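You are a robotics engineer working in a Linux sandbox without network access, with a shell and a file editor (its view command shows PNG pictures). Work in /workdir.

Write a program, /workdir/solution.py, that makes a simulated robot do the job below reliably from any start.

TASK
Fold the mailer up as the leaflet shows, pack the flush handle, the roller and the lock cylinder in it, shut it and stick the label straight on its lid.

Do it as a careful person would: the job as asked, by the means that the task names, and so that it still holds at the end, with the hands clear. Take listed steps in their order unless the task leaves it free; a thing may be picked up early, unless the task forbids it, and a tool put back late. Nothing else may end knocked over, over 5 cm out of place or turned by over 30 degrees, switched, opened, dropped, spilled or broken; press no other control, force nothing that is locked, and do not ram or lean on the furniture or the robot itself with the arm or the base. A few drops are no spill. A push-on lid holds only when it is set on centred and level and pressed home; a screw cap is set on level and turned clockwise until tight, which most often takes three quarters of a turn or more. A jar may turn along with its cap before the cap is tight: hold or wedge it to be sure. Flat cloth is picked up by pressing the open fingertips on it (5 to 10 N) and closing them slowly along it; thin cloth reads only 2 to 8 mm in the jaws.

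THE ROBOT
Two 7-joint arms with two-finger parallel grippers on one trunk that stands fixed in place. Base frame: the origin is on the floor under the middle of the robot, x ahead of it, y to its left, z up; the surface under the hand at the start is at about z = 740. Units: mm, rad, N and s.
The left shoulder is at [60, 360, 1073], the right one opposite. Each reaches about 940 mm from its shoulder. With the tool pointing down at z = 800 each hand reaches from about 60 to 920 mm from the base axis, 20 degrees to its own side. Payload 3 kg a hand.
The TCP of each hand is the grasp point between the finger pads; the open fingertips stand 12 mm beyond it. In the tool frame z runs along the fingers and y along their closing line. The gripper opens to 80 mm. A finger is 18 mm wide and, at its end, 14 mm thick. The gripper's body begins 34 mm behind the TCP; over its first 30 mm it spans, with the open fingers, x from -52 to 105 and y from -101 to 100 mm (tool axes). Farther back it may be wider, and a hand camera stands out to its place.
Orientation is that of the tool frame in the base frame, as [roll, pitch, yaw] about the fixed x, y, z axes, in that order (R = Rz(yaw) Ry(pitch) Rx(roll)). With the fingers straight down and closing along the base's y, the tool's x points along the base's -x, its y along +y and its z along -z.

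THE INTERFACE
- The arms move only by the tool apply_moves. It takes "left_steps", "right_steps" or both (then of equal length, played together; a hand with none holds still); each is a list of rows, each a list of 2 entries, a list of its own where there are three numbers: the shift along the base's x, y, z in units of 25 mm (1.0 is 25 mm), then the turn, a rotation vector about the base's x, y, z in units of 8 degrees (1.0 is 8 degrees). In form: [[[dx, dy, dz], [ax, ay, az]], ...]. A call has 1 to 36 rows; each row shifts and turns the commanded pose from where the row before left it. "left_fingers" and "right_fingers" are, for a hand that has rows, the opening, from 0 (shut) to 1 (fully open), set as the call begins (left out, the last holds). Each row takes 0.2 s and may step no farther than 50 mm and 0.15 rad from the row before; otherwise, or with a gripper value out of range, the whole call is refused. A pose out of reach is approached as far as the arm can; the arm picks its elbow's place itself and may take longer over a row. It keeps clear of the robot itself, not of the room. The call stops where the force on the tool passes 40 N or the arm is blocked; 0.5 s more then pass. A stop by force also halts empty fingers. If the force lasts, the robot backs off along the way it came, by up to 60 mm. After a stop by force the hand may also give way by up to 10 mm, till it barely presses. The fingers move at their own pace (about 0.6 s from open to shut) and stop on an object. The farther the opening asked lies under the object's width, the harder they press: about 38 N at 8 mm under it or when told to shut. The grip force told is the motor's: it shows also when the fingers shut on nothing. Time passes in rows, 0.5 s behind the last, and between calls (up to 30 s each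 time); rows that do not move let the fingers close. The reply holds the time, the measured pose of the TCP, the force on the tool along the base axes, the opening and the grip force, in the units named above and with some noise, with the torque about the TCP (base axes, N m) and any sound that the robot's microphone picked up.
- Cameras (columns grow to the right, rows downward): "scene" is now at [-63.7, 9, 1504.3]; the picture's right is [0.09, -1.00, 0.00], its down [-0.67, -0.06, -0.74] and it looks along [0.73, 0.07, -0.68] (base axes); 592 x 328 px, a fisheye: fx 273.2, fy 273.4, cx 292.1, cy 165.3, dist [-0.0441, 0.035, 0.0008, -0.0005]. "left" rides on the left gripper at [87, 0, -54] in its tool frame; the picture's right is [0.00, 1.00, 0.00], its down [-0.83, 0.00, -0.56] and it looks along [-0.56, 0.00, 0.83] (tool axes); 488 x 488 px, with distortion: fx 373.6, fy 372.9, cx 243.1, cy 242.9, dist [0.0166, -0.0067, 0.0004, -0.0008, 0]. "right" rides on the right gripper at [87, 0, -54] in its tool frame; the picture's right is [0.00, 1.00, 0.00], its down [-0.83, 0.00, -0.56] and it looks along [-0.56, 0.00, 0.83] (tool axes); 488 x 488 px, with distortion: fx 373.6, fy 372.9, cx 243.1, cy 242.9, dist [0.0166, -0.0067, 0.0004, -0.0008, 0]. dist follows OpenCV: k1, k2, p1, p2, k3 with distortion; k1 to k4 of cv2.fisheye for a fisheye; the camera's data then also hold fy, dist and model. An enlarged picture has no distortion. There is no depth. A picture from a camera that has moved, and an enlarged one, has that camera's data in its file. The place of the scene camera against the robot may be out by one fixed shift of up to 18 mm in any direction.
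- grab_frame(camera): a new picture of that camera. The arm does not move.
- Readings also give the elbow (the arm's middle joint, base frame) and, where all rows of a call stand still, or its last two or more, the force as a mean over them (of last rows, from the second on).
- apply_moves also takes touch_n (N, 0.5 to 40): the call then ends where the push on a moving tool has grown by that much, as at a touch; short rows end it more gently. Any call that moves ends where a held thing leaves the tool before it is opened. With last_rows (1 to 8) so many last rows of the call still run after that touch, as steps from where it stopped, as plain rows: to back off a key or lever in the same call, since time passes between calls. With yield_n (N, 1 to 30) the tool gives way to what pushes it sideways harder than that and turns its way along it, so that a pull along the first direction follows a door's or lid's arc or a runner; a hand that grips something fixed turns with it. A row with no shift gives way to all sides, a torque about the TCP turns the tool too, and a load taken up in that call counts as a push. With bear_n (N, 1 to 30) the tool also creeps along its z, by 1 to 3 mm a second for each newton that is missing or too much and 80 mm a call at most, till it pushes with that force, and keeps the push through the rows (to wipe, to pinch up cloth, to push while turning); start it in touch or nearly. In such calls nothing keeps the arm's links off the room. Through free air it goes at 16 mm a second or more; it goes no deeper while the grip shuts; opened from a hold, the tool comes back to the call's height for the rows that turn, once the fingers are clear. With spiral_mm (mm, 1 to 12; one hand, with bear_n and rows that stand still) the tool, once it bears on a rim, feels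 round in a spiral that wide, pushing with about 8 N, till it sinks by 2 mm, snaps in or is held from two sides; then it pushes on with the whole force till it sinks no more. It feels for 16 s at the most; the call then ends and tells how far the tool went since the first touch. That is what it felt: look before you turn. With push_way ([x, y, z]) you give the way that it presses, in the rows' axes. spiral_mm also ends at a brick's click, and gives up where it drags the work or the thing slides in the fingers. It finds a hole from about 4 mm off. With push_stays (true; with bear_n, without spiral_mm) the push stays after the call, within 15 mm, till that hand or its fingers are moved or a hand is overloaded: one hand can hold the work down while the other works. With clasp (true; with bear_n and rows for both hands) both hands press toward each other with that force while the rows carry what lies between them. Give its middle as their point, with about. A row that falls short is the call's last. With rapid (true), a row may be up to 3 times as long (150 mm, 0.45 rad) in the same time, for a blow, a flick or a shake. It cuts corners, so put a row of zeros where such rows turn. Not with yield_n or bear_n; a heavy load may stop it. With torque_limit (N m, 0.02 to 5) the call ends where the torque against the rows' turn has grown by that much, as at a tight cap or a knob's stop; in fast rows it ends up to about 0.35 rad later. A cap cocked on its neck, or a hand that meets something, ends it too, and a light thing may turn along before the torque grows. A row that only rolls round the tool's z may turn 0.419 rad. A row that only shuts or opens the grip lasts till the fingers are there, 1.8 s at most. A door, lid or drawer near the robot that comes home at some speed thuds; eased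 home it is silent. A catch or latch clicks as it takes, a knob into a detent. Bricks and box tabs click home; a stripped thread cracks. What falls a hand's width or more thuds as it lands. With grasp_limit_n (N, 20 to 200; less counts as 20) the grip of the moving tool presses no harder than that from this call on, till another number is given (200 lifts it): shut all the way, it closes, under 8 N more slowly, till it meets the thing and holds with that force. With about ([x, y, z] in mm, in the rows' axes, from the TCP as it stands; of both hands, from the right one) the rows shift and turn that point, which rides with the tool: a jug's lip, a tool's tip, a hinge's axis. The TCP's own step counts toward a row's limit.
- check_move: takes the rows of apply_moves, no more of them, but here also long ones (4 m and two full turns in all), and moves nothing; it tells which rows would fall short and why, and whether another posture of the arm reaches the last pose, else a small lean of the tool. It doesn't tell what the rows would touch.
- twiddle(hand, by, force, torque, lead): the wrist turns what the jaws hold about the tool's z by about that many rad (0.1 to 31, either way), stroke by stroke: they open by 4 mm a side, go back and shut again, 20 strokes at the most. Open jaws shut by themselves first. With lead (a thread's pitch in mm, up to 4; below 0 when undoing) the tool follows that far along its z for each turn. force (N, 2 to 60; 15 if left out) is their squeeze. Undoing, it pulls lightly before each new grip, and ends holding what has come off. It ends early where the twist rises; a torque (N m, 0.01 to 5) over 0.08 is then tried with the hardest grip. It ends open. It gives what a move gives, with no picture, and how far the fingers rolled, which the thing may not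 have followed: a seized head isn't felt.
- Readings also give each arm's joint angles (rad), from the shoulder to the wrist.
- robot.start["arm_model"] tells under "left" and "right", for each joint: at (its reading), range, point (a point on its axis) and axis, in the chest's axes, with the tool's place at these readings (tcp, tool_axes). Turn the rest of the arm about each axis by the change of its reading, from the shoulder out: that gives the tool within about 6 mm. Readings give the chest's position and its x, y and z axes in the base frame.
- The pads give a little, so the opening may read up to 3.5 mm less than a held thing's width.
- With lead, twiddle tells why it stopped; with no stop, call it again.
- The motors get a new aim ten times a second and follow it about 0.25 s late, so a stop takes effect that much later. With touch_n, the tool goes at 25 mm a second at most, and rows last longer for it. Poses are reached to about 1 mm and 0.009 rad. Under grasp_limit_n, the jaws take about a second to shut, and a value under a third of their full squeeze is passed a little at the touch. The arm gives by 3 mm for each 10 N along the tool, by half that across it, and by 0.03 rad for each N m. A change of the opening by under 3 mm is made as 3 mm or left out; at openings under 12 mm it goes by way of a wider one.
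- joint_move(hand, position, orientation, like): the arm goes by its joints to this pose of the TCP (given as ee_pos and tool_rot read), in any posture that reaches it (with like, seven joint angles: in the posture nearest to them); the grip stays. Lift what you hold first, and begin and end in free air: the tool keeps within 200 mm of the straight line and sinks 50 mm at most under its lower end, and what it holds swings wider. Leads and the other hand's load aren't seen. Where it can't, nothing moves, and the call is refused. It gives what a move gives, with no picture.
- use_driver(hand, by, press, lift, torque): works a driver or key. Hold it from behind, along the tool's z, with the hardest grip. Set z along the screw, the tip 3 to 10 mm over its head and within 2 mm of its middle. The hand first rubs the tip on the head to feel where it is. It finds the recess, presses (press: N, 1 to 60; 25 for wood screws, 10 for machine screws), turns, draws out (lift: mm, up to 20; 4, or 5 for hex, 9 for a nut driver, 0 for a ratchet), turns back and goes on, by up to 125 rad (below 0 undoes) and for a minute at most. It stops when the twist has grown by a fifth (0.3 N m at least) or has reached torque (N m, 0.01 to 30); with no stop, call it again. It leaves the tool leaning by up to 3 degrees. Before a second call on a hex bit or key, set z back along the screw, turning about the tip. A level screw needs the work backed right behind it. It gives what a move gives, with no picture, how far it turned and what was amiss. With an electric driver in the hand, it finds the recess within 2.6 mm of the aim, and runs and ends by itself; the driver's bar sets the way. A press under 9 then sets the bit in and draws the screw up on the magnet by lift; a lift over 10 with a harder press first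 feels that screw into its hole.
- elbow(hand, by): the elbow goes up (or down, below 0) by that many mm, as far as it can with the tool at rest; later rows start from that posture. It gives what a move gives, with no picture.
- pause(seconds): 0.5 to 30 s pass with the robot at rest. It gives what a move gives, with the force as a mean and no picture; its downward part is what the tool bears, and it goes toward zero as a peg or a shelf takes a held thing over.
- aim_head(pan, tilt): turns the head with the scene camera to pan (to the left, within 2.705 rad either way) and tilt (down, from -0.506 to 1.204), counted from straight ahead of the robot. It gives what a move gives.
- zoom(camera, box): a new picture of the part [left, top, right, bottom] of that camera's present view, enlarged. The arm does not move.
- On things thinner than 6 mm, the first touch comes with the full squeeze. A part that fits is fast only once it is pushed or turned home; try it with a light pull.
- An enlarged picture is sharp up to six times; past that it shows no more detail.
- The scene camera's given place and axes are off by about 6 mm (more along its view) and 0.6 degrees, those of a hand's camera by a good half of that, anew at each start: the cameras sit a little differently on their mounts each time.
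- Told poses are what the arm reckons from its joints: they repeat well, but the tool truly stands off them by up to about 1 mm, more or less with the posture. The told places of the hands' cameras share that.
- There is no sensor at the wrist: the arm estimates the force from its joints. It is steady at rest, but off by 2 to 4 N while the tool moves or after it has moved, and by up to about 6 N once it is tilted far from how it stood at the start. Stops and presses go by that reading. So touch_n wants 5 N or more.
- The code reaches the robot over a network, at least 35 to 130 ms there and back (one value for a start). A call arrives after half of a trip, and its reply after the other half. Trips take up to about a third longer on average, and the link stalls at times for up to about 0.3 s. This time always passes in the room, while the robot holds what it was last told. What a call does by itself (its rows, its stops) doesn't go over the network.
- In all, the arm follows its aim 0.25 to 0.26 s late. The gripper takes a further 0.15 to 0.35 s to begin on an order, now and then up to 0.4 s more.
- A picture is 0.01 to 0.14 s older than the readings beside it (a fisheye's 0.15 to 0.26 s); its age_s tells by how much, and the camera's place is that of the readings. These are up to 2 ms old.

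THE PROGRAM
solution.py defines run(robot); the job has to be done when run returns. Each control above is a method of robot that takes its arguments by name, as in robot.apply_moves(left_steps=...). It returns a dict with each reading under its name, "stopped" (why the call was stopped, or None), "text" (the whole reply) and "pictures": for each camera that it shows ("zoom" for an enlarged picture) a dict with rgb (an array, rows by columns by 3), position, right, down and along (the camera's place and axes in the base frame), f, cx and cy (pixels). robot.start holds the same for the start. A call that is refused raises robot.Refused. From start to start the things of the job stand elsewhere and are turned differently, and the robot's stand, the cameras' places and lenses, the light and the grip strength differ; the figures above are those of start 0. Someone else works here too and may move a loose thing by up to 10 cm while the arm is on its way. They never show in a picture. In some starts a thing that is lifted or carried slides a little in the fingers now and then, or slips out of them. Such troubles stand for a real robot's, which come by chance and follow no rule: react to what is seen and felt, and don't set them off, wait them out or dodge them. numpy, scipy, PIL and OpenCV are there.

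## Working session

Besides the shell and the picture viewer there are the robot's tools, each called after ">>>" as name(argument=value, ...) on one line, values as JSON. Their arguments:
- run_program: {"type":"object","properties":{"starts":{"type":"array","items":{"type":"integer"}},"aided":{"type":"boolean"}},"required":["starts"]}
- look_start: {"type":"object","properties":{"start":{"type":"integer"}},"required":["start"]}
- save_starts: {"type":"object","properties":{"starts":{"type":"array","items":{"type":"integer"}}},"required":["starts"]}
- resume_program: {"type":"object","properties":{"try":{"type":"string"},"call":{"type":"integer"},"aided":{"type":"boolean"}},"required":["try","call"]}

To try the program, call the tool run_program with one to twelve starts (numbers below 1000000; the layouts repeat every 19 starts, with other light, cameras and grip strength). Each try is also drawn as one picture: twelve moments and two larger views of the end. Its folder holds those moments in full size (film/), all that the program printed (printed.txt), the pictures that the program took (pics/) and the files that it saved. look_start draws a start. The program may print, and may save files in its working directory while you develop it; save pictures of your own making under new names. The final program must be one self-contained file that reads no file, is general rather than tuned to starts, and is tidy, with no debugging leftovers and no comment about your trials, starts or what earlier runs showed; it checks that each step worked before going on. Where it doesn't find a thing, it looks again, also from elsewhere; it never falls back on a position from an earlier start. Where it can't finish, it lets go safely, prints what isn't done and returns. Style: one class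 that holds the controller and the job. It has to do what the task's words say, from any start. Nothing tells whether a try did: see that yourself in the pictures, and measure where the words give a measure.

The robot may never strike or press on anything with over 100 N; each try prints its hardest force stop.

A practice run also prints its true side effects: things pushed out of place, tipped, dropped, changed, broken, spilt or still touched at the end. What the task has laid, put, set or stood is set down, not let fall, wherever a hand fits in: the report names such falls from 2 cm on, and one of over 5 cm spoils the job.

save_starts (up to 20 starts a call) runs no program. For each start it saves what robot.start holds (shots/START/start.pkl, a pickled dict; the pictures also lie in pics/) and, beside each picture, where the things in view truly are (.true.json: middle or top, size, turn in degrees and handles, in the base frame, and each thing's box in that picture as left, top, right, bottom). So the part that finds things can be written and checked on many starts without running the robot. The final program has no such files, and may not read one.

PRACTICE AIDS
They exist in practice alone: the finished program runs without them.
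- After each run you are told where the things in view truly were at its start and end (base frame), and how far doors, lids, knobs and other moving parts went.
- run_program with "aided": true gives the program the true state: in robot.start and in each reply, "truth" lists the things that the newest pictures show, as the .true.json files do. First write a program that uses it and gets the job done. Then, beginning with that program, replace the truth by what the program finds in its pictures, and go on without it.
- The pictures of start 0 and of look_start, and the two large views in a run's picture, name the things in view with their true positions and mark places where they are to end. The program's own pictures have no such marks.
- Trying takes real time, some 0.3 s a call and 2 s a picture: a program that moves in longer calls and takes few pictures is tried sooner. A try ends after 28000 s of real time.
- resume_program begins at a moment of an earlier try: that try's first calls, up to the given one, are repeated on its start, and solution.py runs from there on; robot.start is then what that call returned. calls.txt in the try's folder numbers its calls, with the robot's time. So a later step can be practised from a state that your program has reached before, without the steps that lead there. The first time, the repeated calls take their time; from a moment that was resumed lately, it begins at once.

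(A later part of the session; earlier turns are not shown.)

```bash
cd /workdir && cat src/g_finish.py
```

```text
    # ---- the lid's flaps

    @staticmethod
    def on_lid(lid, pose):
        """A pose given in the lid's frame: from its crease, y runs along it and z inward."""
        rot = turn('x', 90 + lid)
        return LID_CREASE + rot.apply(pose[0]), rot * pose[1]

    def lid_angle(self):
        return self.state['lid'] + self.state['back'] - 90

    def hold_tray(self, hand):
        """Hold the front wall; once a wing is folded, the hand stays upright to be clear of it."""
        self.hold_front(hand, *((45, 52, 0) if self.state['left wing'] > 45 else ()))

    def fold_tuck(self):
        """Bend the tuck flap inward and the lid back, so that the hand stays nearly upright."""
        def pose(lid, tuck):
            along, side = vec(0, cos(tuck), sin(tuck)), vec(-1, 0, 0)
            rot = axes(-cos(20) * along - sin(20) * side, cos(20) * side - sin(20) * along)
            return self.on_lid(lid, (vec(-35, 109.5, 0) + 36 * along, rot))

        start, bent, rest = (self.lid_angle(), self.state['tuck']), (-92, 115), (-54, 68)
        self.hold_tray('right')
        self.overbend('left', [pose(*angles) for angles in np.linspace(start, bent, 13)],
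                      [pose(*angles) for angles in np.linspace(bent, rest, 5)[1:]], 50, 40, 55)
        self.state.update(lid=rest[0], tuck=rest[1])
        self.let_go('right', 24)

    def fold_wing(self, hand):
        """Sweep a wing of the lid inward with the shut fingertips."""
        s, lid = SIDE[hand], self.lid_angle()
        rot = turn('z', s * 10) * turn('y', s * 45) * ACROSS

        def pose(angle, radius=40):
            corner = np.interp(angle, (120, 145), (14, -14))
            point = (s * (97 + radius * cos(angle) + 1.5 * sin(angle)), 58, radius * sin(angle) - 1.5 * cos(angle))
            return self.on_lid(lid, at(point, rot, (0, s * corner, 12)))

        sweep = [pose(angle) for angle in np.linspace(0, 154, 18)]
        self.hold_tray(OTHER[hand])
        self.travel({hand: [shifted(pose(-12, 62), dz=50), *sweep]}, {hand: 0})
        self.move({hand: [back(pose(-12, 62), 8), pose(-12, 42)]}, step=20)
        self.move({hand: sweep}, step=8, wait=50)
        self.state[f'{hand} wing'] = 88
        self.move({hand: [*(pose(angle) for angle in np.linspace(154, 75, 6)[1:]), back(pose(75), 70)]})
        self.let_go(OTHER[hand], 24)

    # ---- packing

    def in_tray(self, name):
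        """Whether the left hand's camera shows a good part of an item in the tray."""
        view = self.view_from('left', (0, 0, 0), turn('x', -22) * ACROSS, 300)
        floor = self.placed(lattice((-100, -52), (100, 52), 2), self.mailer_place())[None, :, :2]
        area = 4 * self.from_above(view, self.looks_like(view, name) * ~view['hidden'], floor, 12).sum()
        return area > 0.5 * ITEMS[name][0] * ITEMS[name][1]

    def pack(self, name):
        """Carry an item low over the table to the tray's side, and from there over its wall."""
        point, rot, slack, nudge = BERTHS[name]
        upright = axes([0, 0, -1], rot.apply([1, 0, 0]))
        beside = at((-215, -10, 35), upright)
        over = [at((-185, -25, 85), upright), at((point[0], -40, 85), rot), at((*point[:2], 75), rot)]

        def fetch(pose):
            x, y, _ = pose[0]
            x = min(x, -235) if y > -100 else x
            halfway = self.route('left', pose, beside, 0)[2][1]
            return [at((x, y, 35), pose[1]), at(((x - 235) / 2, y / 2, 35), halfway), beside]

        if name in self.fetched and self.in_tray(name):
            return
        if self.cramped(name):
            self.keep_free((lattice((-215, -100), (215, 200)), self.mailer_place()))
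            self.set_aside(name)
        self.pick(name, lambda pose: [*fetch(pose), *over, at(point, rot)])
        self.fetched.add(name)
        self.carry(fetch(self.taken))
        if not self.unmoved():
            raise Trouble('the mailer has been moved')
        self.carry(over)
        self.set_down(at(point, rot))
        self.move({'left': shifted(self.now('left'), dy=nudge)}, step=8, strict=False)
        self.move(jaws={'left': self.opening('left') + slack}, wait=3, loose=True)
        self.move({'left': [at((point[0], -10, 85), rot), at((point[0], -35, 120), upright)]}, step=15, loose=True)
        if not self.in_tray(name):
            raise Trouble(f'the {name} is not in the tray')

    # ---- shutting

    def raise_lid(self):
        """Push the lid upright from behind while the other hand holds the tray."""
        holder = self.far_hand()
        hand, s = OTHER[holder], -SIDE[holder]
        start, rot = self.lid_angle(), turn('x', -30) * turn('y', s * 12) * ALONG[hand]

        def pose(lid, gap=0):
            deep = np.interp(lid, (-36, -28), (8, 0))
            point, _ = self.on_lid(lid, (vec(s * 45, 101.5 + deep, -1.5 - gap), rot))
            return at(point, rot, (0, s * 14, 12 - deep))

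        push = [pose(lid) for lid in np.linspace(start, 5, 12)]
        self.hold_tray(holder)
        self.travel({hand: [back(pose(start, 14), 70), *push]}, {hand: 0})
        self.move({hand: pose(start, 14)}, step=20)
        self.move({hand: push}, step=10, wait=40)
        self.state.update(lid=-15, tuck=60)
        self.move({hand: [*(pose(lid) for lid in np.linspace(5, -27, 4)[1:]), back(pose(-27), 70)]})
        self.let_go(holder, 24, 32)
        self.move({holder: [shifted(self.now(holder), dx, -40) for dx in (0, -s * 50)]})

    def shut_lid(self):
        """Lead the tuck in behind the front wall and press the lid home.

        The hand sits astride the lid's far crease, one fingertip on the tuck and one on the
        lid. The tuck is bent no more than it must be: its spring is what keeps the lid shut.
        """
        hand = OTHER[self.far_hand()]
        s, lid = SIDE[hand], self.lid_angle()

        def astride(lid, tuck, reach):
            point = vec(s * 20, 109.5 + reach * cos(tuck) + 1.5 * sin(tuck), reach * sin(tuck) - 1.5 * cos(tuck))
            rot = turn('x', max(lid - np.degrees(np.arccos((point[2] + 1.5) / 70)), -40)) * ALONG[hand]
            return at(self.on_lid(lid, (point, rot))[0], rot, (0, s * 35, 12))

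        def pressing(lid, pitch, dz=0):
            rot = turn('x', pitch) * ALONG[hand]
            return shifted(at(self.on_lid(lid, (vec(s * 20, 37, -1.5), rot))[0], rot, (0, -s * 40, 12)), dz=dz)

        if lid < 66:
            way = [(lid, self.state['tuck'] - 10, 40), (np.clip(lid + 3, 12, 66), 100, 40),
                   (np.clip(lid + 5, 30, 66), 114, 40), (66, 114, 40), (77, 108, 24)]
            path = [astride(*values) for ends in zip(way, way[1:]) for values in np.linspace(*ends, 9)[1:]]
            self.approach({hand: [back(astride(*way[0]), 45), *path[::4], pressing(91, -10)]}, {hand: 70})
            self.move({hand: astride(*way[0])}, step=20)
            self.state['lid'] = 40
            self.move({hand: path}, step=8, loose=True)
        else:
            self.approach({hand: [pressing(79, 2, 40), pressing(91, -10)]}, {hand: 80})
        self.move({hand: pressing(79, 2)}, {hand: 80}, step=4, wait=2, loose=True)
        self.move({hand: [pressing(83, -10), pressing(91, -10, -3)]}, step=4, wait=50, loose=True)
        self.state.update({'lid': 90, 'tuck': 90, 'left wing': 90, 'right wing': 90})
        self.move({hand: shifted(self.now(hand), dz=60)}, step=10, loose=True)

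    # ---- the label

    @staticmethod
    def slanted(rise, hold):
        """A hand that comes at the label from the front, by so many degrees over the level."""
        swing, side = hold
        toward, right = vec(0, -cos(rise), sin(rise)), vec(1, 0, 0)
        return axes(-cos(swing) * toward - sin(swing) * right, side * (cos(swing) * right - sin(swing) * toward))

    @staticmethod
    def on_lower_pad(point, rot, opening, depth):
        """The pose that brings the lower finger's pad, so far along the tool, to a point."""
        return at(point, rot, (0, -np.sign(rot.apply([0, 1, 0])[2]) * opening / 2, depth))

    def laying(self, rise, hold):
        """The hand's way down as it lays the label, whose far edge stays where it meets the lid."""
        return [self.on_lower_pad((15, y, 60.5 + height), self.slanted(rise, hold), opening, 12)
                for y, height, opening in ((15, 110, 0), (15, 78, 0), (-2, 62, 0), (-18, 45, 0), (-26, 30, 0),
                                           (-30, 18, 0), (-30, 18, 16), (-44, 18, 16), (-69, 18, 16))]

    def peel_label(self):
        """Lift the end of the label that sticks out of the feeder with one finger, pinch it, and peel it up."""
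        def on_end(rise, hold, share, opening):
            point = (0, -22.5 - 22.5 * cos(share * rise), LABEL_HEIGHT + 22.5 * sin(share * rise))
            return self.seen_from(self.label, self.on_lower_pad(point, self.slanted(rise, hold), opening, 0.5))

        def path(rise, hold):
            under, grip = on_end(rise, hold, -10 / rise, 56), on_end(rise, hold, 1, 0)
            peel = [shifted(grip, *(self.heading.inv() * turn('z', self.label[2])).apply([0, dy, dz]))
                    for dy, dz in ((1, 12), (6, 30), (18, 55), (32, 90))]
            return [back(under, 45), under, grip, *peel]

        self.seek_label()
        later = {hold: self.best_ease('right', self.laying(64, hold)) for hold in HOLDS}
        ways = sorted(itertools.product((48, 58, 68), HOLDS),
                      key=lambda way: way[0] / 100 - min(self.best_ease('right', path(*way)), later[way[1]]))
        for rise, hold in ways[:5]:
            if self.suit('right', path(rise, hold)):
                break
        else:
            raise Trouble('the label is out of reach')
        ready, under, grip, *peel = path(rise, hold)
        self.travel({'right': [ready, under, grip, *peel]}, {'right': 56})
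        self.move({'right': under}, step=10)
        self.move({'right': [on_end(rise, hold, share, 56) for share in (0, 0.25, 0.5)]}, step=3)
        for share, opening in ((0.75, 44), (0.8, 30), (0.85, 14)):
            self.move({'right': on_end(rise, hold, share, opening)}, {'right': opening}, step=4, wait=2, loose=True)
        self.hold = hold
        self.move({'right': on_end(rise, hold, 1.15, 0)}, {'right': 0}, wait=4, strict=False, loose=True)
        self.move({'right': peel}, {'right': 0}, step=6)

    def lay_label(self):
        """Set the label's far edge on the lid, and roll the rest down after it."""
        way = max((self.laying(rise, self.hold) for rise in (52, 58, 64)),
                  key=lambda way: self.best_ease('right', way, 0.5))
        self.travel({'right': way})
        self.move({'right': way[1]}, step=10, wait=5)
        self.hold = None
        self.move({'right': way[2:6]}, step=4, wait=2, loose=True)
        self.move({'right': way[6]}, {'right': 16}, wait=3, loose=True)
        self.move({'right': way[7:]}, step=4, loose=True)
        self.move({'right': shifted(self.now('right'), dz=50)})

    def label_on_lid(self):
        """The label's place on the lid, or None."""
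        lid = np.zeros(MAP.shape[:2], np.uint8)
        self.paint(lid, self.placed(corners((-80, -40, 0), (80, 40, 0)), self.mailer_place()))
        self.park(*HANDS)
        return self.find_label(self.mailer_picture(), LID_CREASE[2], lid)

    def put_label_on(self):
        if self.hold is None:
            if self.label_on_lid() is not None:
                return
            self.peel_label()
            self.look()
        self.lay_label()
        if self.label_on_lid() is None:
            raise Trouble('the label is not on the lid')

    def press_label(self):
        """Dab the label down from its far end to its near one."""
        place = self.label_on_lid()
        if place is None:
            raise Trouble('the label is not on the lid')
        x, y, _ = self.seen_from(place, (vec(0, 0, 0), ACROSS))[0]
        dabs = [at((x, y + dy, 57.5 + 0.03 * dy + up), ACROSS) for dy in (36, 18, 0, -18, -36) for up in (9, 0, 0, 9)]
        self.approach({'right': [shifted(dabs[0], dz=25), *dabs]}, {'right': 24})
        self.move({'right': dabs}, step=5)

    # ---- the job

    def steps(self):
        """Each step's name and action, and the least angles that creases must have after it."""
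        return [
            ('finding the blank', self.survey, {}),
            ('making room', self.make_room, {}),
            *((f'creasing the {hand} inner wall', partial(self.raise_flap, hand, 'inner'), {f'{hand} inner': 70})
              for hand in HANDS[::-1]),
            ('creasing the front wall', self.rock_forward, {'front': 36}),
            *((f'folding the {hand} back ear', partial(self.raise_flap, hand, 'back ear'), {f'{hand} back ear': 72})
              for hand in HANDS[::-1]),
            ('raising the front wall', self.bend_front_wall, {'front': 64}),
            ('standing the front wall upright', self.crank_front_wall,
             {'front': 79, 'left front ear': -40, 'right front ear': -40}),
            *((f'folding the {hand} front ear', partial(self.fold_front_ear, hand), {f'{hand} front ear': 62})
              for hand in HANDS),
            ('rolling up the right side', self.fold_right_side,
             {'tilt': -5, 'back': 75, 'right outer': 75, 'right top': 65}),
            ('rolling up the left side', self.fold_left_side, {'left outer': 75, 'left top': 65}),
            ('folding the tuck', self.fold_tuck, {'lid': -75, 'tuck': 52}),
            *((f'folding the {hand} wing', partial(self.fold_wing, hand), {f'{hand} wing': 74}) for hand in HANDS),
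            *((f'packing the {name}', partial(self.pack, name), {}) for name in ITEMS),
            ('raising the lid', self.raise_lid, {'lid': -32, 'tuck': 40}),
            ('shutting the lid', self.shut_lid, {'lid': 82}),
            ('sticking the label on', self.put_label_on, {}),
            ('pressing the label down', self.press_label, {}),
        ]

    def review(self, goals):
        """Look at the mailer with the hands out of the way; returns the creases that fall short."""
        self.park(*HANDS)
        more = []
        if 'lid' in goals:
            lean = np.interp(self.state['lid'], (40, 80), (21, 36))
            more = [self.view_from('left', (0, 30, 70), turn('y', -lean) * ALONG['left'], 340)]
            self.park('left')
        self.look([name for name in goals if name not in self.locked], more)
        return [name for name, angle in goals.items() if self.state[name] < angle]

    def get_clear(self):
        """Put back an item that is carried, let go of the mailer, and park the hands."""
        self.settle(*HANDS)
        taken, self.taken = self.taken, None
        if taken and self.opening('left') > 10:
            low = self.now('left')[0][0] < -200
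            with suppress(Trouble):
                self.carry(self.route('left', self.now('left'), shifted(taken, dz=30), 30 if low else None))
                self.set_down(taken)
        hands = [hand for hand in HANDS if not self.parked(hand) and (hand == 'left' or self.hold is None)]
        self.move(jaws={hand: np.clip(self.opening(hand) + 16, 28, 80) for hand in hands if self.grips(hand)},
                  wait=2, strict=False, loose=True)
        for hand in hands:
            if self.now(hand)[0][2] < self.mailer_points()[:, 2].max() - TABLE + 25:
                self.move({hand: back(self.now(hand), 50)}, step=15, strict=False, loose=True)
        self.park(*HANDS)

    def attempt(self, name, action, goals):
        """Do a step, and again if it did not work; returns whether it is done."""
        for again in range(4):
            try:
                if again:
                    self.get_clear()
                    if self.backdrop and not self.review(goals) and goals:
                        return True
                action()
                short = self.review(goals)
                if not short:
                    return True
                print(f'Trouble in {name}: not folded far enough: {", ".join(short)}')
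            except (Trouble, self.robot.Refused) as trouble:
                print(f'Trouble in {name}: {trouble}')
        return False

    def run(self):
        steps = self.steps()
        while steps and self.attempt(*steps[0]):
            steps.pop(0)
        if steps:
            self.hold = None
            with suppress(Trouble, self.robot.Refused):
                self.get_clear()
                self.move(jaws=dict.fromkeys(HANDS, 40), wait=2, loose=True)
            print('Not done:', ', '.join(name for name, _, _ in steps))


def run(robot):
    MailerJob(robot).run()
```

```bash
cd /workdir && cat src/e_open.py
```

```text
    # ---- taking stock

    def view_from(self, hand, target, rot, distance):
        """A picture by a hand's camera that looks at a point from a distance."""
        self.travel({hand: at(target, rot, CAMERA_PLACE + distance * CAMERA_VIEW)})
        return self.picture(hand)

    def survey(self):
        """Find the flat blank, and measure on it how the three cameras sit on their mounts."""
        mounts = {(hand, i): 3.5 if i < 3 else 0.35 for hand in HANDS for i in range(6)}
        head = {('scene', i): 20 if i < 3 else 0.8 for i in range(6)}
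        place = {'x': 10, 'y': 10, 'yaw': 4}
        self.state.update(dict.fromkeys([*mounts, *head], 0.0))
        self.take(self.robot.aim_head(pan=-0.1, tilt=0.95))
        self.park(*HANDS)
        self.overview = self.picture('scene')
        self.learn_tint(self.overview)
        found = self.search_mailer(self.overview, range(0, 360, 5))
        views = []
        for hand in HANDS:
            for roll in (-55, 55):
                self.work_in(*self.placed([0, 50, 0], self.mailer_place())[:2], -90)
                views.append(self.view_from(hand, (0, 0, 0), turn('z', roll * SIDE[hand]) * turn('x', -20) * ACROSS, 420))
                if roll < 0:
                    self.learn_tint(views[-1])
                    found = self.search_mailer(views[-1], self.state['yaw'] + (vec(-4, 0, 4) if found else np.arange(0, 360, 5)))
            self.park(hand)
        self.fit(views, {**place, **mounts}, (14, 8, 4, 2))
        true = dict(self.state)
        views.append(self.mailer_picture(70))
        self.search_mailer(views[-1], [true['yaw']])
        shift = vec(true['x'] - self.state['x'], true['y'] - self.state['y'], 0) @ views[-1]['axes']
        self.state = {**true, **{('scene', i): shift[i] for i in range(3)}}
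        self.fit(views[-1:], head, (14, 8, 4))
        self.fit(views, {**place, **mounts, **head}, (3, 2, 2))
        if min(self.fit([view], {'x': 0.1}, (3,)) for view in views) < 0.6:
            raise Trouble('the pictures do not agree on the blank')
        self.learn_backdrop(self.table_picture())

    def look(self, changed=(), more=()):
        """Measure where the mailer is and how it is folded, with more pictures if there are any."""
        before = dict(self.state)
        if self.measure([self.mailer_picture(), *more], changed) < 0.62:
            self.search_mailer(self.mailer_picture(160), before['yaw'] + np.arange(-45, 46, 3))
            self.state.update({name: before[name] for name in CREASES})
            if self.measure([self.mailer_picture(), *more], changed) < 0.45:
                self.state = before
                raise Trouble('the mailer does not look as it should')
        self.work_on_mailer()

    def unmoved(self):
        """Whether the mailer is where it was, as far as a new picture shows it."""
        before, place = dict(self.state), self.mailer_place()
        view = self.mailer_picture()
        pixels = project(self.corrected(view), rim_points(panel_frames(self.state)))[0]
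        if sample(np.uint8(view['hidden']), pixels[None]).mean() > 0.8:
            return True
        share = self.fit([view], {'x': 5, 'y': 5, 'yaw': 2}, (10, 5, 3))
        drift = apart(self.mailer_place(), place)
        self.state = before
        return share > 0.55 and drift < 5

    def approach(self, paths, jaws=None):
        """Travel to the mailer; unless another hand holds it, see that it is still there."""
        self.travel(paths, jaws)
        if all(hand in paths or self.parked(hand) for hand in HANDS) and not self.unmoved():
            place = self.mailer_place()
            self.park(*paths)
            self.look()
            if apart(self.mailer_place(), place) > 15:
                raise Trouble('the mailer has been moved')
            self.travel(paths)

    def table_picture(self):
        return self.picture('scene', corners((220, -620, TABLE), (840, 440, TABLE)))

    def seek(self, name, find, hand):
        """Look for a thing with the head's camera, then with a hand's from several places."""
        self.park(*HANDS)
        place = find(self.table_picture())
        for x, y in ((450, 320), (680, 320), (500, 0)):
            if place is None:
                point, rot = self.to_work((vec(x, -SIDE[hand] * y, TABLE), turn('y', 20) * NEUTRAL))
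                place = find(self.view_from(hand, point, rot, 420))
                self.park(hand)
        if place is None:
            raise Trouble(f'the {name} is not in sight')
        return place

    def seek_label(self):
        self.label = self.seek('label', partial(self.find_label, height=LABEL_HEIGHT), 'right')

    def seek_item(self, name):
        self.items[name] = self.seek(name, partial(self.find_item, name=name, likely=self.open_ground()), 'left')

    def find_things(self):
        """Find the label and the items, and map the free part of the table."""
        self.seek_label()
        self.overview = self.picture('scene')
        self.map_table(self.overview)
        for name in ITEMS:
            self.seek_item(name)
        self.map_table(self.overview)

    def open_ground(self):
        """The spots in the left arm's reach where an item may lie: on the free table or in its small gaps."""
        feeder = np.zeros(MAP.shape[:2], np.uint8)
        self.paint(feeder, self.placed(corners((-70, -55, 0), (70, 110, 0)), self.label))
        in_reach = np.linalg.norm(MAP - self.arms['left']['point'][0][:2], axis=-1) < 810
        return (self.room > -22) & (MAP[..., 0] > self.edge) & in_reach & (feeder == 0)

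    # ---- making room

    def make_room(self):
        """Clear the blank's way, and turn it so that its lid points away from the robot."""
        self.find_things()
        way, self.work = self.plan_places()
        self.clear_way(way, self.work)
        self.slide_blank(way)
        if apart(self.mailer_place(), way[-1]) > 20:
            raise Trouble('the blank did not get to its place')

    def hand_room(self, pose):
        """How far a hand that works low down keeps from the things that must stay."""
        position, rot = pose
        return self.least(self.head_room, position + rot.apply(HAND_POINTS))

    def best_place(self, places, needs, cost):
        """Of places for the mailer, a cheap one that leaves room for it and the hands."""
        def worth(place):
            room = min(self.least(self.room, self.placed(BLANK_POINTS, place)),
                       self.least(self.head_room, self.placed(needs, place)))
            return 20 * min(room, 10) - cost(place)
        return max(places, key=worth)

    def plan_places(self):
        """Choose where the first fold is made, where the rest, and the blank's way there."""
        start = self.mailer_place()
        front = self.edge + 84
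        places = [vec(x, y, -90) for x in np.arange(front, max(front, 475) + 1, 10) for y in range(-200, 141, 10)]
        work = self.best_place(places, WORK_LANES, lambda p: abs(p[0] - 458) + 0.5 * abs(p[1] + 18))
        places = [vec(max(work[0] + dx, front), y, yaw) for dx in (-40, 0, 40) for y in range(-160, 171, 10)
                  for yaw in range(-120, -59, 10)]
        if abs(wrap(start[2] + 90)) < 30 and start[0] > work[0] - 45:
            places.append(start)
        stage = self.best_place(places, SQUEEZE_LANES, lambda p: 0.5 * (
            np.linalg.norm(p[:2] - work[:2]) + 3 * abs(p[2] + 90) + 120 * (p is not start)))
        if stage is start:
            return [start], work
        first, last = (vec(*self.placed(PIVOT, place)[:2], place[2]) for place in (start, stage))
        last[2] = first[2] + wrap(last[2] - first[2])
        vias = [first[:2] + (dx, dy) for dx in range(-120, 121, 20) for dy in range(-120, 161, 20)]
        ways = [[first, last]] + [[first, vec(*via, first[2]), vec(*via, last[2]), last]
                                  for via in vias if via[0] > self.edge + 130]

        def worth(way):
            room = np.array([self.least(self.room, self.placed(BLANK_POINTS, p)) for p in self.along(way)])
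            length = np.linalg.norm(np.diff(way, axis=0)[:, :2], axis=1).sum()
            return 20 * min(room.min(), room[0], 14) + 20 * np.minimum(room, 14).mean() - 0.3 * length

        return self.along(max(ways, key=worth)), work

    def along(self, way):
        """The places of the blank as its pivot goes through some places, in short steps."""
        steps = [way[0]]
        for start, end in zip(way, way[1:]):
            count = int(np.ceil(max(np.linalg.norm((end - start)[:2]) / 20, abs(end[2] - start[2]) / 5)))
            steps += list(np.linspace(start, end, count + 1)[1:])
        return [vec(*self.placed(-PIVOT, step)[:2], step[2]) for step in steps]

    def grasps(self, name, place, lean=0):
        """The two ways to take an item at a place, in the base frame, the easier for the wrist first."""
        _, lengthwise, offset = GRIPS[name]
        poses = []
        for half in (0, 180):
            camera = turn('z', place[2] + half + 90 * lengthwise).apply([1, 0, 0])
            poses.append(at(vec(*place[:2], TABLE + 5 + lean / 18) + offset * camera,
                            axes(sin(lean) * camera - (0, 0, cos(lean)), camera)))
        return sorted(poses, key=lambda pose: pose[1].apply([1, 0, 0]) @ vec(1, -1, 0))

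    def grasp_room(self, name, pose):
        """How far the hand that takes an item keeps from the other things."""
        half = min(GRIPS[name][0] + 16, 80) / 2
        fingers = pose[0] + pose[1].apply([(x, s * y, 0) for x in (-10, 0, 10)
                                          for y in (half, half + 8, half + 16) for s in (-1, 1)])
        gaps = [self.hand_room(pose)]
        for other, place in self.items.items():
            if other != name:
                local = turn('z', -place[2]).apply(fingers - (*place[:2], 0))[:, :2]
                gaps.append((np.abs(local) - item_extent(other)).max(1).min())
        return min(gaps)

    def item_room(self, field, name, place):
        x, y = item_extent(name)
        return self.least(field, self.placed([(u, v, 0) for u in (-x, 0, x) for v in (-y, y)], place))

    def cramped(self, name):
        """Whether an item lies too near the shoulder for an upright hand."""
        return all(np.linalg.norm(self.from_shoulder('left', pose)) < 325 for pose in self.grasps(name, self.items[name]))

    def keep_free(self, *areas):
        """Map how far each spot is from some areas, each the hull of points at a place."""
        taken = np.zeros(MAP.shape[:2], np.uint8)
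        for points, place in areas:
            self.paint(taken, self.placed(points, place))
        self.off_way = CELL * cv2.distanceTransform(1 - taken, cv2.DIST_L2, 5)

    def clear_way(self, way, work):
        """Move aside the items that lie where the blank or the hands will pass."""
        carry = np.linspace(way[-1], vec(*work[:2], way[-1][2] + wrap(work[2] - way[-1][2])), 6)
        lanes = ((-300, -45), (300, 30)), ((-215, 0), (215, 190)), ((-150, -215), (150, 0))
        self.keep_free(*((BLANK, place) for place in (*way, *carry)), (lattice((-295, -25), (295, 25)), way[-1]),
                       *((lattice(*lane), work) for lane in lanes))

        def handiness(name):
            room = max(self.grasp_room(name, pose) for pose in self.grasps(name, self.items[name]))
            return min(room, 10) + 0.01 * self.items[name][0]

        for _ in range(2 * len(ITEMS)):
            blocking = [name for name, place in self.items.items() if self.item_room(self.off_way, name, place) < 10]
            if not blocking:
                return
            self.set_aside(max(blocking, key=handiness))
        raise Trouble('items are still in the way of the blank')

    def spare_place(self, name, lean):
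        """A place for an item that is out of the way and easy to take it from."""
        def spine(item, place):
            return self.placed([(u * item_extent(item)[0], 0, 0) for u in (-1, 0, 1)], place)

        def worth(place):
            off_way = self.item_room(self.off_way, name, place)
            if min(off_way, self.item_room(self.room, name, place) + 6) < 14:
                return -np.inf
            poses = [self.grasps(name, place, angle)[0] for angle in (0, lean)]
            stretches = [np.linalg.norm(self.from_shoulder('left', pose)) for pose in poses]
            gap = np.linalg.norm(spine(name, place)[:, None] - others, axis=-1).min()
            return (8 * min(self.grasp_room(name, poses[0]), 12) + 8 * min(gap, 75) + 3 * min(off_way, 30)
                    - 5 * max(390 - min(stretches), max(stretches) - 670, 0)
                    - 0.2 * np.linalg.norm(place[:2] - self.items[name][:2]))

        others = np.concatenate([spine(*item) for item in self.items.items() if item[0] != name])
        return max((vec(x, y, yaw) for x in np.arange(self.edge + 40, 800, 20)
                    for y in np.arange(self.work[1], 460, 15) for yaw in range(0, 180, 30)), key=worth)

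    def locate(self, name):
        """Find an item anew with the left hand's camera; returns how far off it was."""
        before = self.items[name]
        near = np.interp(np.linalg.norm(MAP - before[:2], axis=-1), (0, 125, 135), (1, 0.8, 0))
        place = self.find_item(self.picture('left'), name, near * self.open_ground())
        if place is None:
            self.seek_item(name)
            return np.inf
        self.items[name] = place
        return max(np.linalg.norm((place - before)[:2]), abs(wrap((place - before)[2], 180)))

    def pick(self, name, onward, lean=0):
        """Take an item off the table with the left hand, which then is to go on along a path."""
        width = GRIPS[name][0]
        opening = min(width + 16, 80)

        def path(pose):
            return [back(pose, 100), pose, *onward(pose)]

        def nearest():
            return min(map(self.to_work, self.grasps(name, self.items[name], lean)),
                       key=lambda pose: (pose[1] * self.now('left')[1].inv()).magnitude())

        for _ in range(6):
            grasp = max(self.grasps(name, self.items[name], lean), key=lambda pose: (
                min(self.grasp_room(name, pose), 2) + 10 * self.best_ease('left', path(self.to_work(pose)))))
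            self.travel({'left': path(self.to_work(grasp))}, {'left': opening})
            if self.locate(name) > 15:
                continue
            self.move({'left': back(nearest(), 40)})
            if self.locate(name) > 10:
                continue
            pose = nearest()
            self.move({'left': back(pose, 20)}, step=20)
            if self.move({'left': pose}, step=8, strict=False):
                self.move(jaws={'left': 0}, wait=3)
                if width - 3 < self.opening('left') < width + 3 + 16 * (name == 'roller'):
                    self.taken = pose
                    return self.carry([shifted(pose, dz=30)], 15)
            self.let_go('left', opening, 60)
        raise Trouble(f'the {name} could not be taken')

    def carry(self, path, step=25):
        self.move({'left': path}, step=step, spin=0.1)
        if self.opening('left') < 10:
            raise Trouble('the item slipped out of the fingers')

    def set_down(self, pose):
        """Lower the item in hand until it is there or touches something."""
        self.move({'left': pose}, step=8, strict=False, touch_n=12)
        if self.now('left')[0][2] > pose[0][2] + 22:
            raise Trouble('something is in the way of the item')
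        self.taken = None

    def set_aside(self, name):
        lean = 35 * self.cramped(name)
        place = self.spare_place(name, lean)
        goal = self.to_work(self.grasps(name, place, lean)[0])

        def onward(pose):
            return self.route('left', shifted(pose, dz=30), shifted(goal, dz=30), 28)

        self.pick(name, onward, lean)
        self.carry(onward(self.taken))
        self.set_down(shifted(goal, dz=1))
        self.items[name] = place
        self.let_go('left', min(self.opening('left') + 16, 80), 95)
        self.locate(name)

    def cage_pose(self, place, corner, roll, gap=0.0, dz=1.2):
        """Shut fingertips in a corner between an ear and a side flap of the blank at a place."""
        half = np.abs(turn('z', roll).as_matrix()[:2, :2]) @ (14, 9) - 1.5 * abs(sin(2 * roll))
        point = (corner[0] * (156 + half[0] + gap), corner[1] * (57.5 + half[1] + gap), dz)
        return self.seen_from(place, at(point, turn('z', roll) * ACROSS))

    def cages(self, way):
        """Ways to hold the blank by two opposite corners and how far each takes it, the best first."""
        options = []
        for corner in itertools.product((-1, 1), repeat=2):
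            line = np.degrees(np.arctan2(70 * corner[1], 168 * corner[0]))
            places = list(itertools.takewhile(lambda place: abs(wrap(place[2] + line - 90)) < 73, way))
            grips, eases = {}, {}
            for hand, own in zip(HANDS, (corner, (-corner[0], -corner[1]))):
                grips[hand] = [(own, roll) for roll in range(0, 360, 45)]
                eases[hand] = np.zeros((len(grips[hand]), len(places)))
                for row, grip in zip(eases[hand], grips[hand]):
                    path = list(itertools.takewhile(lambda pose: self.hand_room(self.to_base(pose)) > 4,
                                                    (self.cage_pose(place, *grip) for place in places)))
                    if len(path) > 1:
                        row[:len(path)] = np.max([self.eases(hand, path, posture) for posture in POSTURES[:3]], 0)
                        row -= 0.15 * abs(sin(2 * grip[1]))
            for last in range(1, len(places)):
                ease = min(*(eases[hand][:, last].max() for hand in HANDS), 0.85)
                if ease > 0.25 and (last % 3 == 0 or last == len(places) - 1):
                    options.append((last / (len(way) - 1) + 0.3 * (last == len(way) - 1) + 2 * ease, last,
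                                    {hand: grips[hand][eases[hand][:, last].argmax()] for hand in HANDS}))
        return [option[1:] for option in sorted(options, key=lambda option: -option[0])]

    def slide_blank(self, way):
        """Slide the flat blank along its way, caught between the fingertips of both hands."""
        def poses(places, gap, dz=1.2):
            return {hand: [self.cage_pose(place, *grips[hand], gap, dz) for place in places] for hand in HANDS}

        self.park(*HANDS)
        self.look()
        while len(way) > 1:
            if apart(self.mailer_place(), way[0]) > 25:
                raise Trouble('the blank is off its way')
            way = [self.mailer_place(), *way[1:]]
            for last, grips in self.cages(way)[:8]:
                paths = {hand: poses(way[:1], 6, 60)[hand] + poses(way[:last + 1], 0)[hand] for hand in HANDS}
                if all(self.suit(*pair) for pair in paths.items()) and self.can_reach(paths):
                    break
            else:
                raise Trouble('the hands cannot get round the blank')
            self.approach(paths, dict.fromkeys(HANDS, 0))
            self.move(poses([self.mailer_place()], 6, 10), step=20)
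            self.move(poses([self.mailer_place()], 6), step=4)
            self.move(poses([self.mailer_place()], 2), step=4)
            self.move(poses(way[1:last + 1], 2), step=10, spin=0.06, wait=1)
            way = way[last:]
            self.move(poses(way[:1], 7), step=4)
            self.move(poses(way[:1], 7, 60), step=20)
            self.state.update(x=way[0][0], y=way[0][1], yaw=wrap(way[0][2]))
            self.park(*HANDS)
            self.look()
```

```bash
cd /workdir && cat src/d_things.py; cat ed.py; cat build.py; cat lg.sh; cat c5.py
```

```text
    # ---- the other things in pictures

    def looks_like(self, view, name):
        """How much each pixel has the colour of an item or of the label, from 0 to 1."""
        red, yellow = np.moveaxis(view['chroma'][..., :2] - self.table_tint[view['camera']], -1, 0)
        light = view['chroma'][..., 2] - self.table_light[view['camera']]

        def over(values, level, softness=0.1):
            return np.clip(0.5 + (values - level) / (2 * softness), 0, 1)

        if name == 'roller':
            match = over(red, 0.33) * over(yellow, 0.13)
        elif name == 'lock cylinder':
            glare = over(view['chroma'][..., 2], np.log(232), 0.04) * over(light, 0.15)
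            match = np.maximum(over(yellow, 0.36) * over(-red, -0.36), glare)
        elif name == 'flush handle':
            grey = over(-yellow, 0.08, 0.03) * over(-light, 0.0)
            match = np.maximum(over(-light, 0.95, 0.3) * over(-yellow - 0.1 * light, 0.04, 0.05), grey)
            match = np.maximum(match, over(red, 0.5) * over(-yellow, -0.3))
        elif name == 'header':
            match = over(-yellow, 0.5, 0.15)
        else:
            match = np.maximum(over(-yellow, 0.5, 0.15), over(light, 0.18))
        return match.astype(np.float32)

    @staticmethod
    def placed(points, place):
        """Points of a thing's own frame in the base frame, for its place (x, y, yaw)."""
        return turn('z', place[2]).apply(points) + (place[0], place[1], TABLE)

    def search_patch(self, view, image, patches, height, likely):
        """The best place for a pattern of level rectangles (x0, y0, x1, y1, weight) in an image."""
        image = np.where(view['hidden'], 0, 2 * image - 1).astype(np.float32)
        half = 24
        plan = np.pad(self.from_above(view, cv2.GaussianBlur(image, (0, 0), 1), MAP, height), half)
        best = (-np.inf, None)
        for yaw in range(0, 360, 6):
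            template = np.zeros((2 * half + 1,) * 2, np.float32)
            for x0, y0, x1, y1, weight in patches:
                points = turn('z', yaw).apply([(x0, y0, 0), (x1, y0, 0), (x1, y1, 0), (x0, y1, 0)])
                area = np.zeros(template.shape, np.uint8)
                fill(area, points[:, 1::-1] / CELL + half)
                template[area > 0] = weight
            scores = cv2.matchTemplate(plan, template / np.abs(template).sum(), cv2.TM_CCORR)
            _, score, _, (column, row) = cv2.minMaxLoc(scores * likely)
            if score > best[0]:
                best = (score, vec(*MAP[row, column], yaw))
        return best

    def fit_outline(self, view, image, shape, guess, spread):
        """Fit the outline of shape(values), a convex set of points, to a bright patch.

        Returns the values and the contrast along the outline, which is 1 at best.
        """
        camera = self.corrected(view)
        image = np.where(view['hidden'], np.nan, image).astype(np.float32)
        scale = camera['f'] / max(project(camera, shape(guess))[1].mean(), 30)

        def contrast(values, width):
            hull = cv2.convexHull(project(camera, shape(values))[0].astype(np.float32))[:, 0]
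            sides = np.roll(hull, -1, 0) - hull
            lengths = np.linalg.norm(sides, axis=1)
            inward = sides[:, ::-1] * (-1, 1) / (lengths[:, None] + 1e-9)
            points = hull[:, None] + sides[:, None] * np.linspace(0.03, 0.97, 20)[:, None]
            steps = [sample(image, points + inward[:, None] * depth, np.nan)
                     - sample(image, points - inward[:, None] * depth, np.nan)
                     for depth in width * vec(0.25, 0.6, 1)]
            return np.nan_to_num(np.mean(steps, 0)).mean(1) @ lengths / lengths.sum()

        values = np.array(guess, float)
        for width, share in ((max(6 * scale, 4), 1), (max(2 * scale, 2.5), 0.3)):
            simplex = np.vstack([values, values + np.diag(spread) * share])
            result = minimize(lambda v: -contrast(v, width), values, method='Nelder-Mead',
                              options={'initial_simplex': simplex, 'xatol': 0.05, 'fatol': 1e-3})
            values = result.x
        return values, -result.fun

    def find_item(self, view, name, likely):
        """The place (x, y, yaw) of an item in a picture, or None; likely weights the table's spots."""
        length, width, height = ITEMS[name]
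        image = self.looks_like(view, name)
        size = int(view['f'] / np.linalg.norm(view['position'] - (*self.items.get(name, (480, 0))[:2], TABLE)) * 11)
        image = cv2.morphologyEx(image, cv2.MORPH_CLOSE, cv2.getStructuringElement(cv2.MORPH_ELLIPSE, (size | 1,) * 2))
        x, y = length / 2, width / 2
        patches = [(-x - 16, -y - 16, x + 16, y + 16, -1), (-x - 4, -y - 4, x + 4, y + 4, 0), (-x, -y, x, y, 2)]
        score, guess = self.search_patch(view, image, patches, height / 2, likely)
        if score < 0.52:
            return None
        cut = 4 if name == 'lock cylinder' else 0
        body = np.concatenate([corners((-x, cut - y, 0), (x, y - cut, height)), corners((-x, -y, cut), (x, y, height - cut))])
        place, contrast = self.fit_outline(view, image, lambda v: self.placed(body, v), guess, (3, 3, 4))
        return place if contrast > 0.33 else None

    def find_label(self, view, height, likely=1):
        """The place of the label where it lies level at a height, or None."""
        x, y = LABEL[0] / 2, LABEL[1] / 2
        paper = cv2.morphologyEx(self.looks_like(view, 'label'), cv2.MORPH_CLOSE, np.ones((7, 7)))
        header = self.looks_like(view, 'header')
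        score, guess = self.search_patch(
            view, paper, [(-x - 12, -y - 12, x + 12, y + 12, -2), (-x, -y, x, y, 1)], height, likely)
        if score < 0.45:
            return None
        sheet, strip = (points + (0, 0, height) for points in (lattice((-x, -y), (x, y)), lattice((-36, 32), (36, 44), 3)))
        place, contrast = self.fit_outline(view, paper, lambda v: self.placed(sheet, v), guess, (3, 3, 4))
        printed, half = max((sample(header, project(self.corrected(view), self.placed(strip, place + (0, 0, half)))[0][None]).mean(), half)
                            for half in (0, 180))
        return place + (0, 0, half) if contrast > 0.4 and printed > 0.05 else None

    def map_table(self, view):
        """Find the table's near edge, and how far each spot is from things that must stay."""
        red, yellow, light = np.moveaxis(self.from_above(view, view['chroma'], MAP, outside=np.nan), -1, 0)
        rows, columns = MAP[:, 0, 0], MAP[0, :, 1]
        profile = np.nanmedian(np.nan_to_num(light[:, np.abs(columns - self.state['y']) < 450]), 1)
        rise = np.roll(profile, -3) - np.roll(profile, 1)
        rise[(rows < rows[4]) | (rows > self.state['x'])] = 0
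        strong = np.flatnonzero(rise > min(0.2, 0.5 * rise.max()))
        self.edge = rows[strong[-1]] + CELL
        tint = np.dstack([red, yellow]) - self.table_tint['scene']
        level = np.clip(tint @ CARD_TINT / (CARD_TINT @ CARD_TINT), 0, 1.3)
        odd = np.linalg.norm(tint - level[..., None] * CARD_TINT, axis=-1)
        free = np.uint8((odd < 0.05) & (np.abs(light - self.table_light['scene'] + 0.1) < 0.5))
        for name, place in self.items.items():
            x, y = ITEMS[name][0] / 2 + 25, ITEMS[name][1] / 2 + 25
            self.paint(free, self.placed(corners((-x, -y, 0), (x, y, 0)), place))
        self.paint(free, self.placed(BLANK * 1.03, [self.state[k] for k in ('x', 'y', 'yaw')]))
        free = cv2.morphologyEx(free, cv2.MORPH_CLOSE, np.ones((2, 2)))
        free[rows < self.edge + 12] = 0
        free = cv2.morphologyEx(free, cv2.MORPH_OPEN, np.ones((5, 5)))
        labels = cv2.connectedComponents(free, connectivity=4)[1]
        self.table = labels == np.bincount(labels[free > 0]).argmax()
        clear = np.uint8(self.table | (rows < self.edge + 24)[:, None])
        seam = np.flatnonzero(self.table.sum(0) > 40)[-1]
        wider = clear.copy()
        wider[:, seam - 4:seam + 9] = 1
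        self.room, self.head_room = (
            CELL * (cv2.distanceTransform(area, cv2.DIST_L2, 5) - cv2.distanceTransform(1 - area, cv2.DIST_L2, 5))
            for area in (clear, wider))

    @staticmethod
    def cells(points):
        return (np.asarray(points)[..., 1::-1] - MAP[0, 0, ::-1]) / CELL

    def paint(self, mask, points):
        """Paint the hull of some points of the base frame into a mask of the table."""
        fill(mask, self.cells(points), convex=True)

    def least(self, field, points):
        """The least value that a map of the table has at some points."""
        return float(sample(field, self.cells(points).reshape(1, -1, 2)).min())
import glob
def rep(old,new,count=1):
    hits=[f for f in sorted(glob.glob('/workdir/src/*.py')) if old in open(f).read()]
    assert len(hits)==1 and open(hits[0]).read().count(old)==count,(hits,old[:60])
    s=open(hits[0]).read(); open(hits[0],'w').write(s.replace(old,new))
def block(start,end,new):
    hits=[f for f in sorted(glob.glob('/workdir/src/[a-g]*.py')) if start in open(f).read()]
    assert len(hits)==1,(hits,start)
    s=open(hits[0]).read(); i=s.index(start); j=s.index(end,i+1) if end else len(s)
    open(hits[0],'w').write(s[:i]+new+s[j:])
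import sys,glob,base64,zlib,pickle
# build.py [run ckname] | build.py final
core=''.join(open(f).read() for f in sorted(glob.glob('/workdir/src/[a-g]_*.py')))
if sys.argv[1:]==['final']: s=core
else:
    ck=''
    if len(sys.argv)>2:
        f=glob.glob('/workdir/runs/%s/ck_%s.pkl'%(sys.argv[1],sys.argv[2]))[0]
        ck=base64.b64encode(zlib.compress(open(f,'rb').read())).decode(); print(f,'call',pickle.load(open(f,'rb'))['n'])
    s=core+open('/workdir/src/z_dev.py').read()+'\nVERBOSE = False\n'+open('/workdir/exp.py').read()+'\nCHECKPOINT = %r\n'%ck
compile(s,'solution.py','exec'); open('/workdir/solution.py','w').write(s)
# lg.sh RUN START [from-step]
sed -n "/^${3:-00} /,\$p" runs/$1_start$2/log.txt | grep -v "^  \[[0-9]*\] posture" | sed 's/:[0-9][0-9][0-9]*//g; s/ (1 is at the shoulder)//; s/; the commanded pose is now.* @/ @/; s/; the commanded pose is now.*//; s/suit < travel < //; s/approach < //' | cut -c1-${W:-190}
# c5.py RUN a b ck : calls in mailer frame
import sys
from t import *
run=sys.argv[1]; a,b=int(sys.argv[2]),int(sys.argv[3])
S=list(calls(f'runs/{run}/seen.pkl'))
T=[s['truth']['mailer'] for s in S if s['view']['n']<=a+4 and 'mailer' in s['truth']][-1]
o=new(); o.work_in(*T['centre'][:2],T['yaw'])
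for n,name,k,r,w in calls(f'runs/{run}/calls.pkl'):
    if a<=n<=b:
        o.reading=r
        def tip(h): p,R=o.to_work(o.measured(h)); return (p+R.apply([0,0,12])).round(1)
        print(n,len(k.get('left_steps',[])),'|',' | '.join('%s %s o%.1f F%s'%(h[0],tip(h),r[h+'_opening'],np.round(o.heading.inv().apply(r[h+'_force']))) for h in (sys.argv[4:] or HANDS)),(r['stopped'] or '')[:50],w[:16])
```

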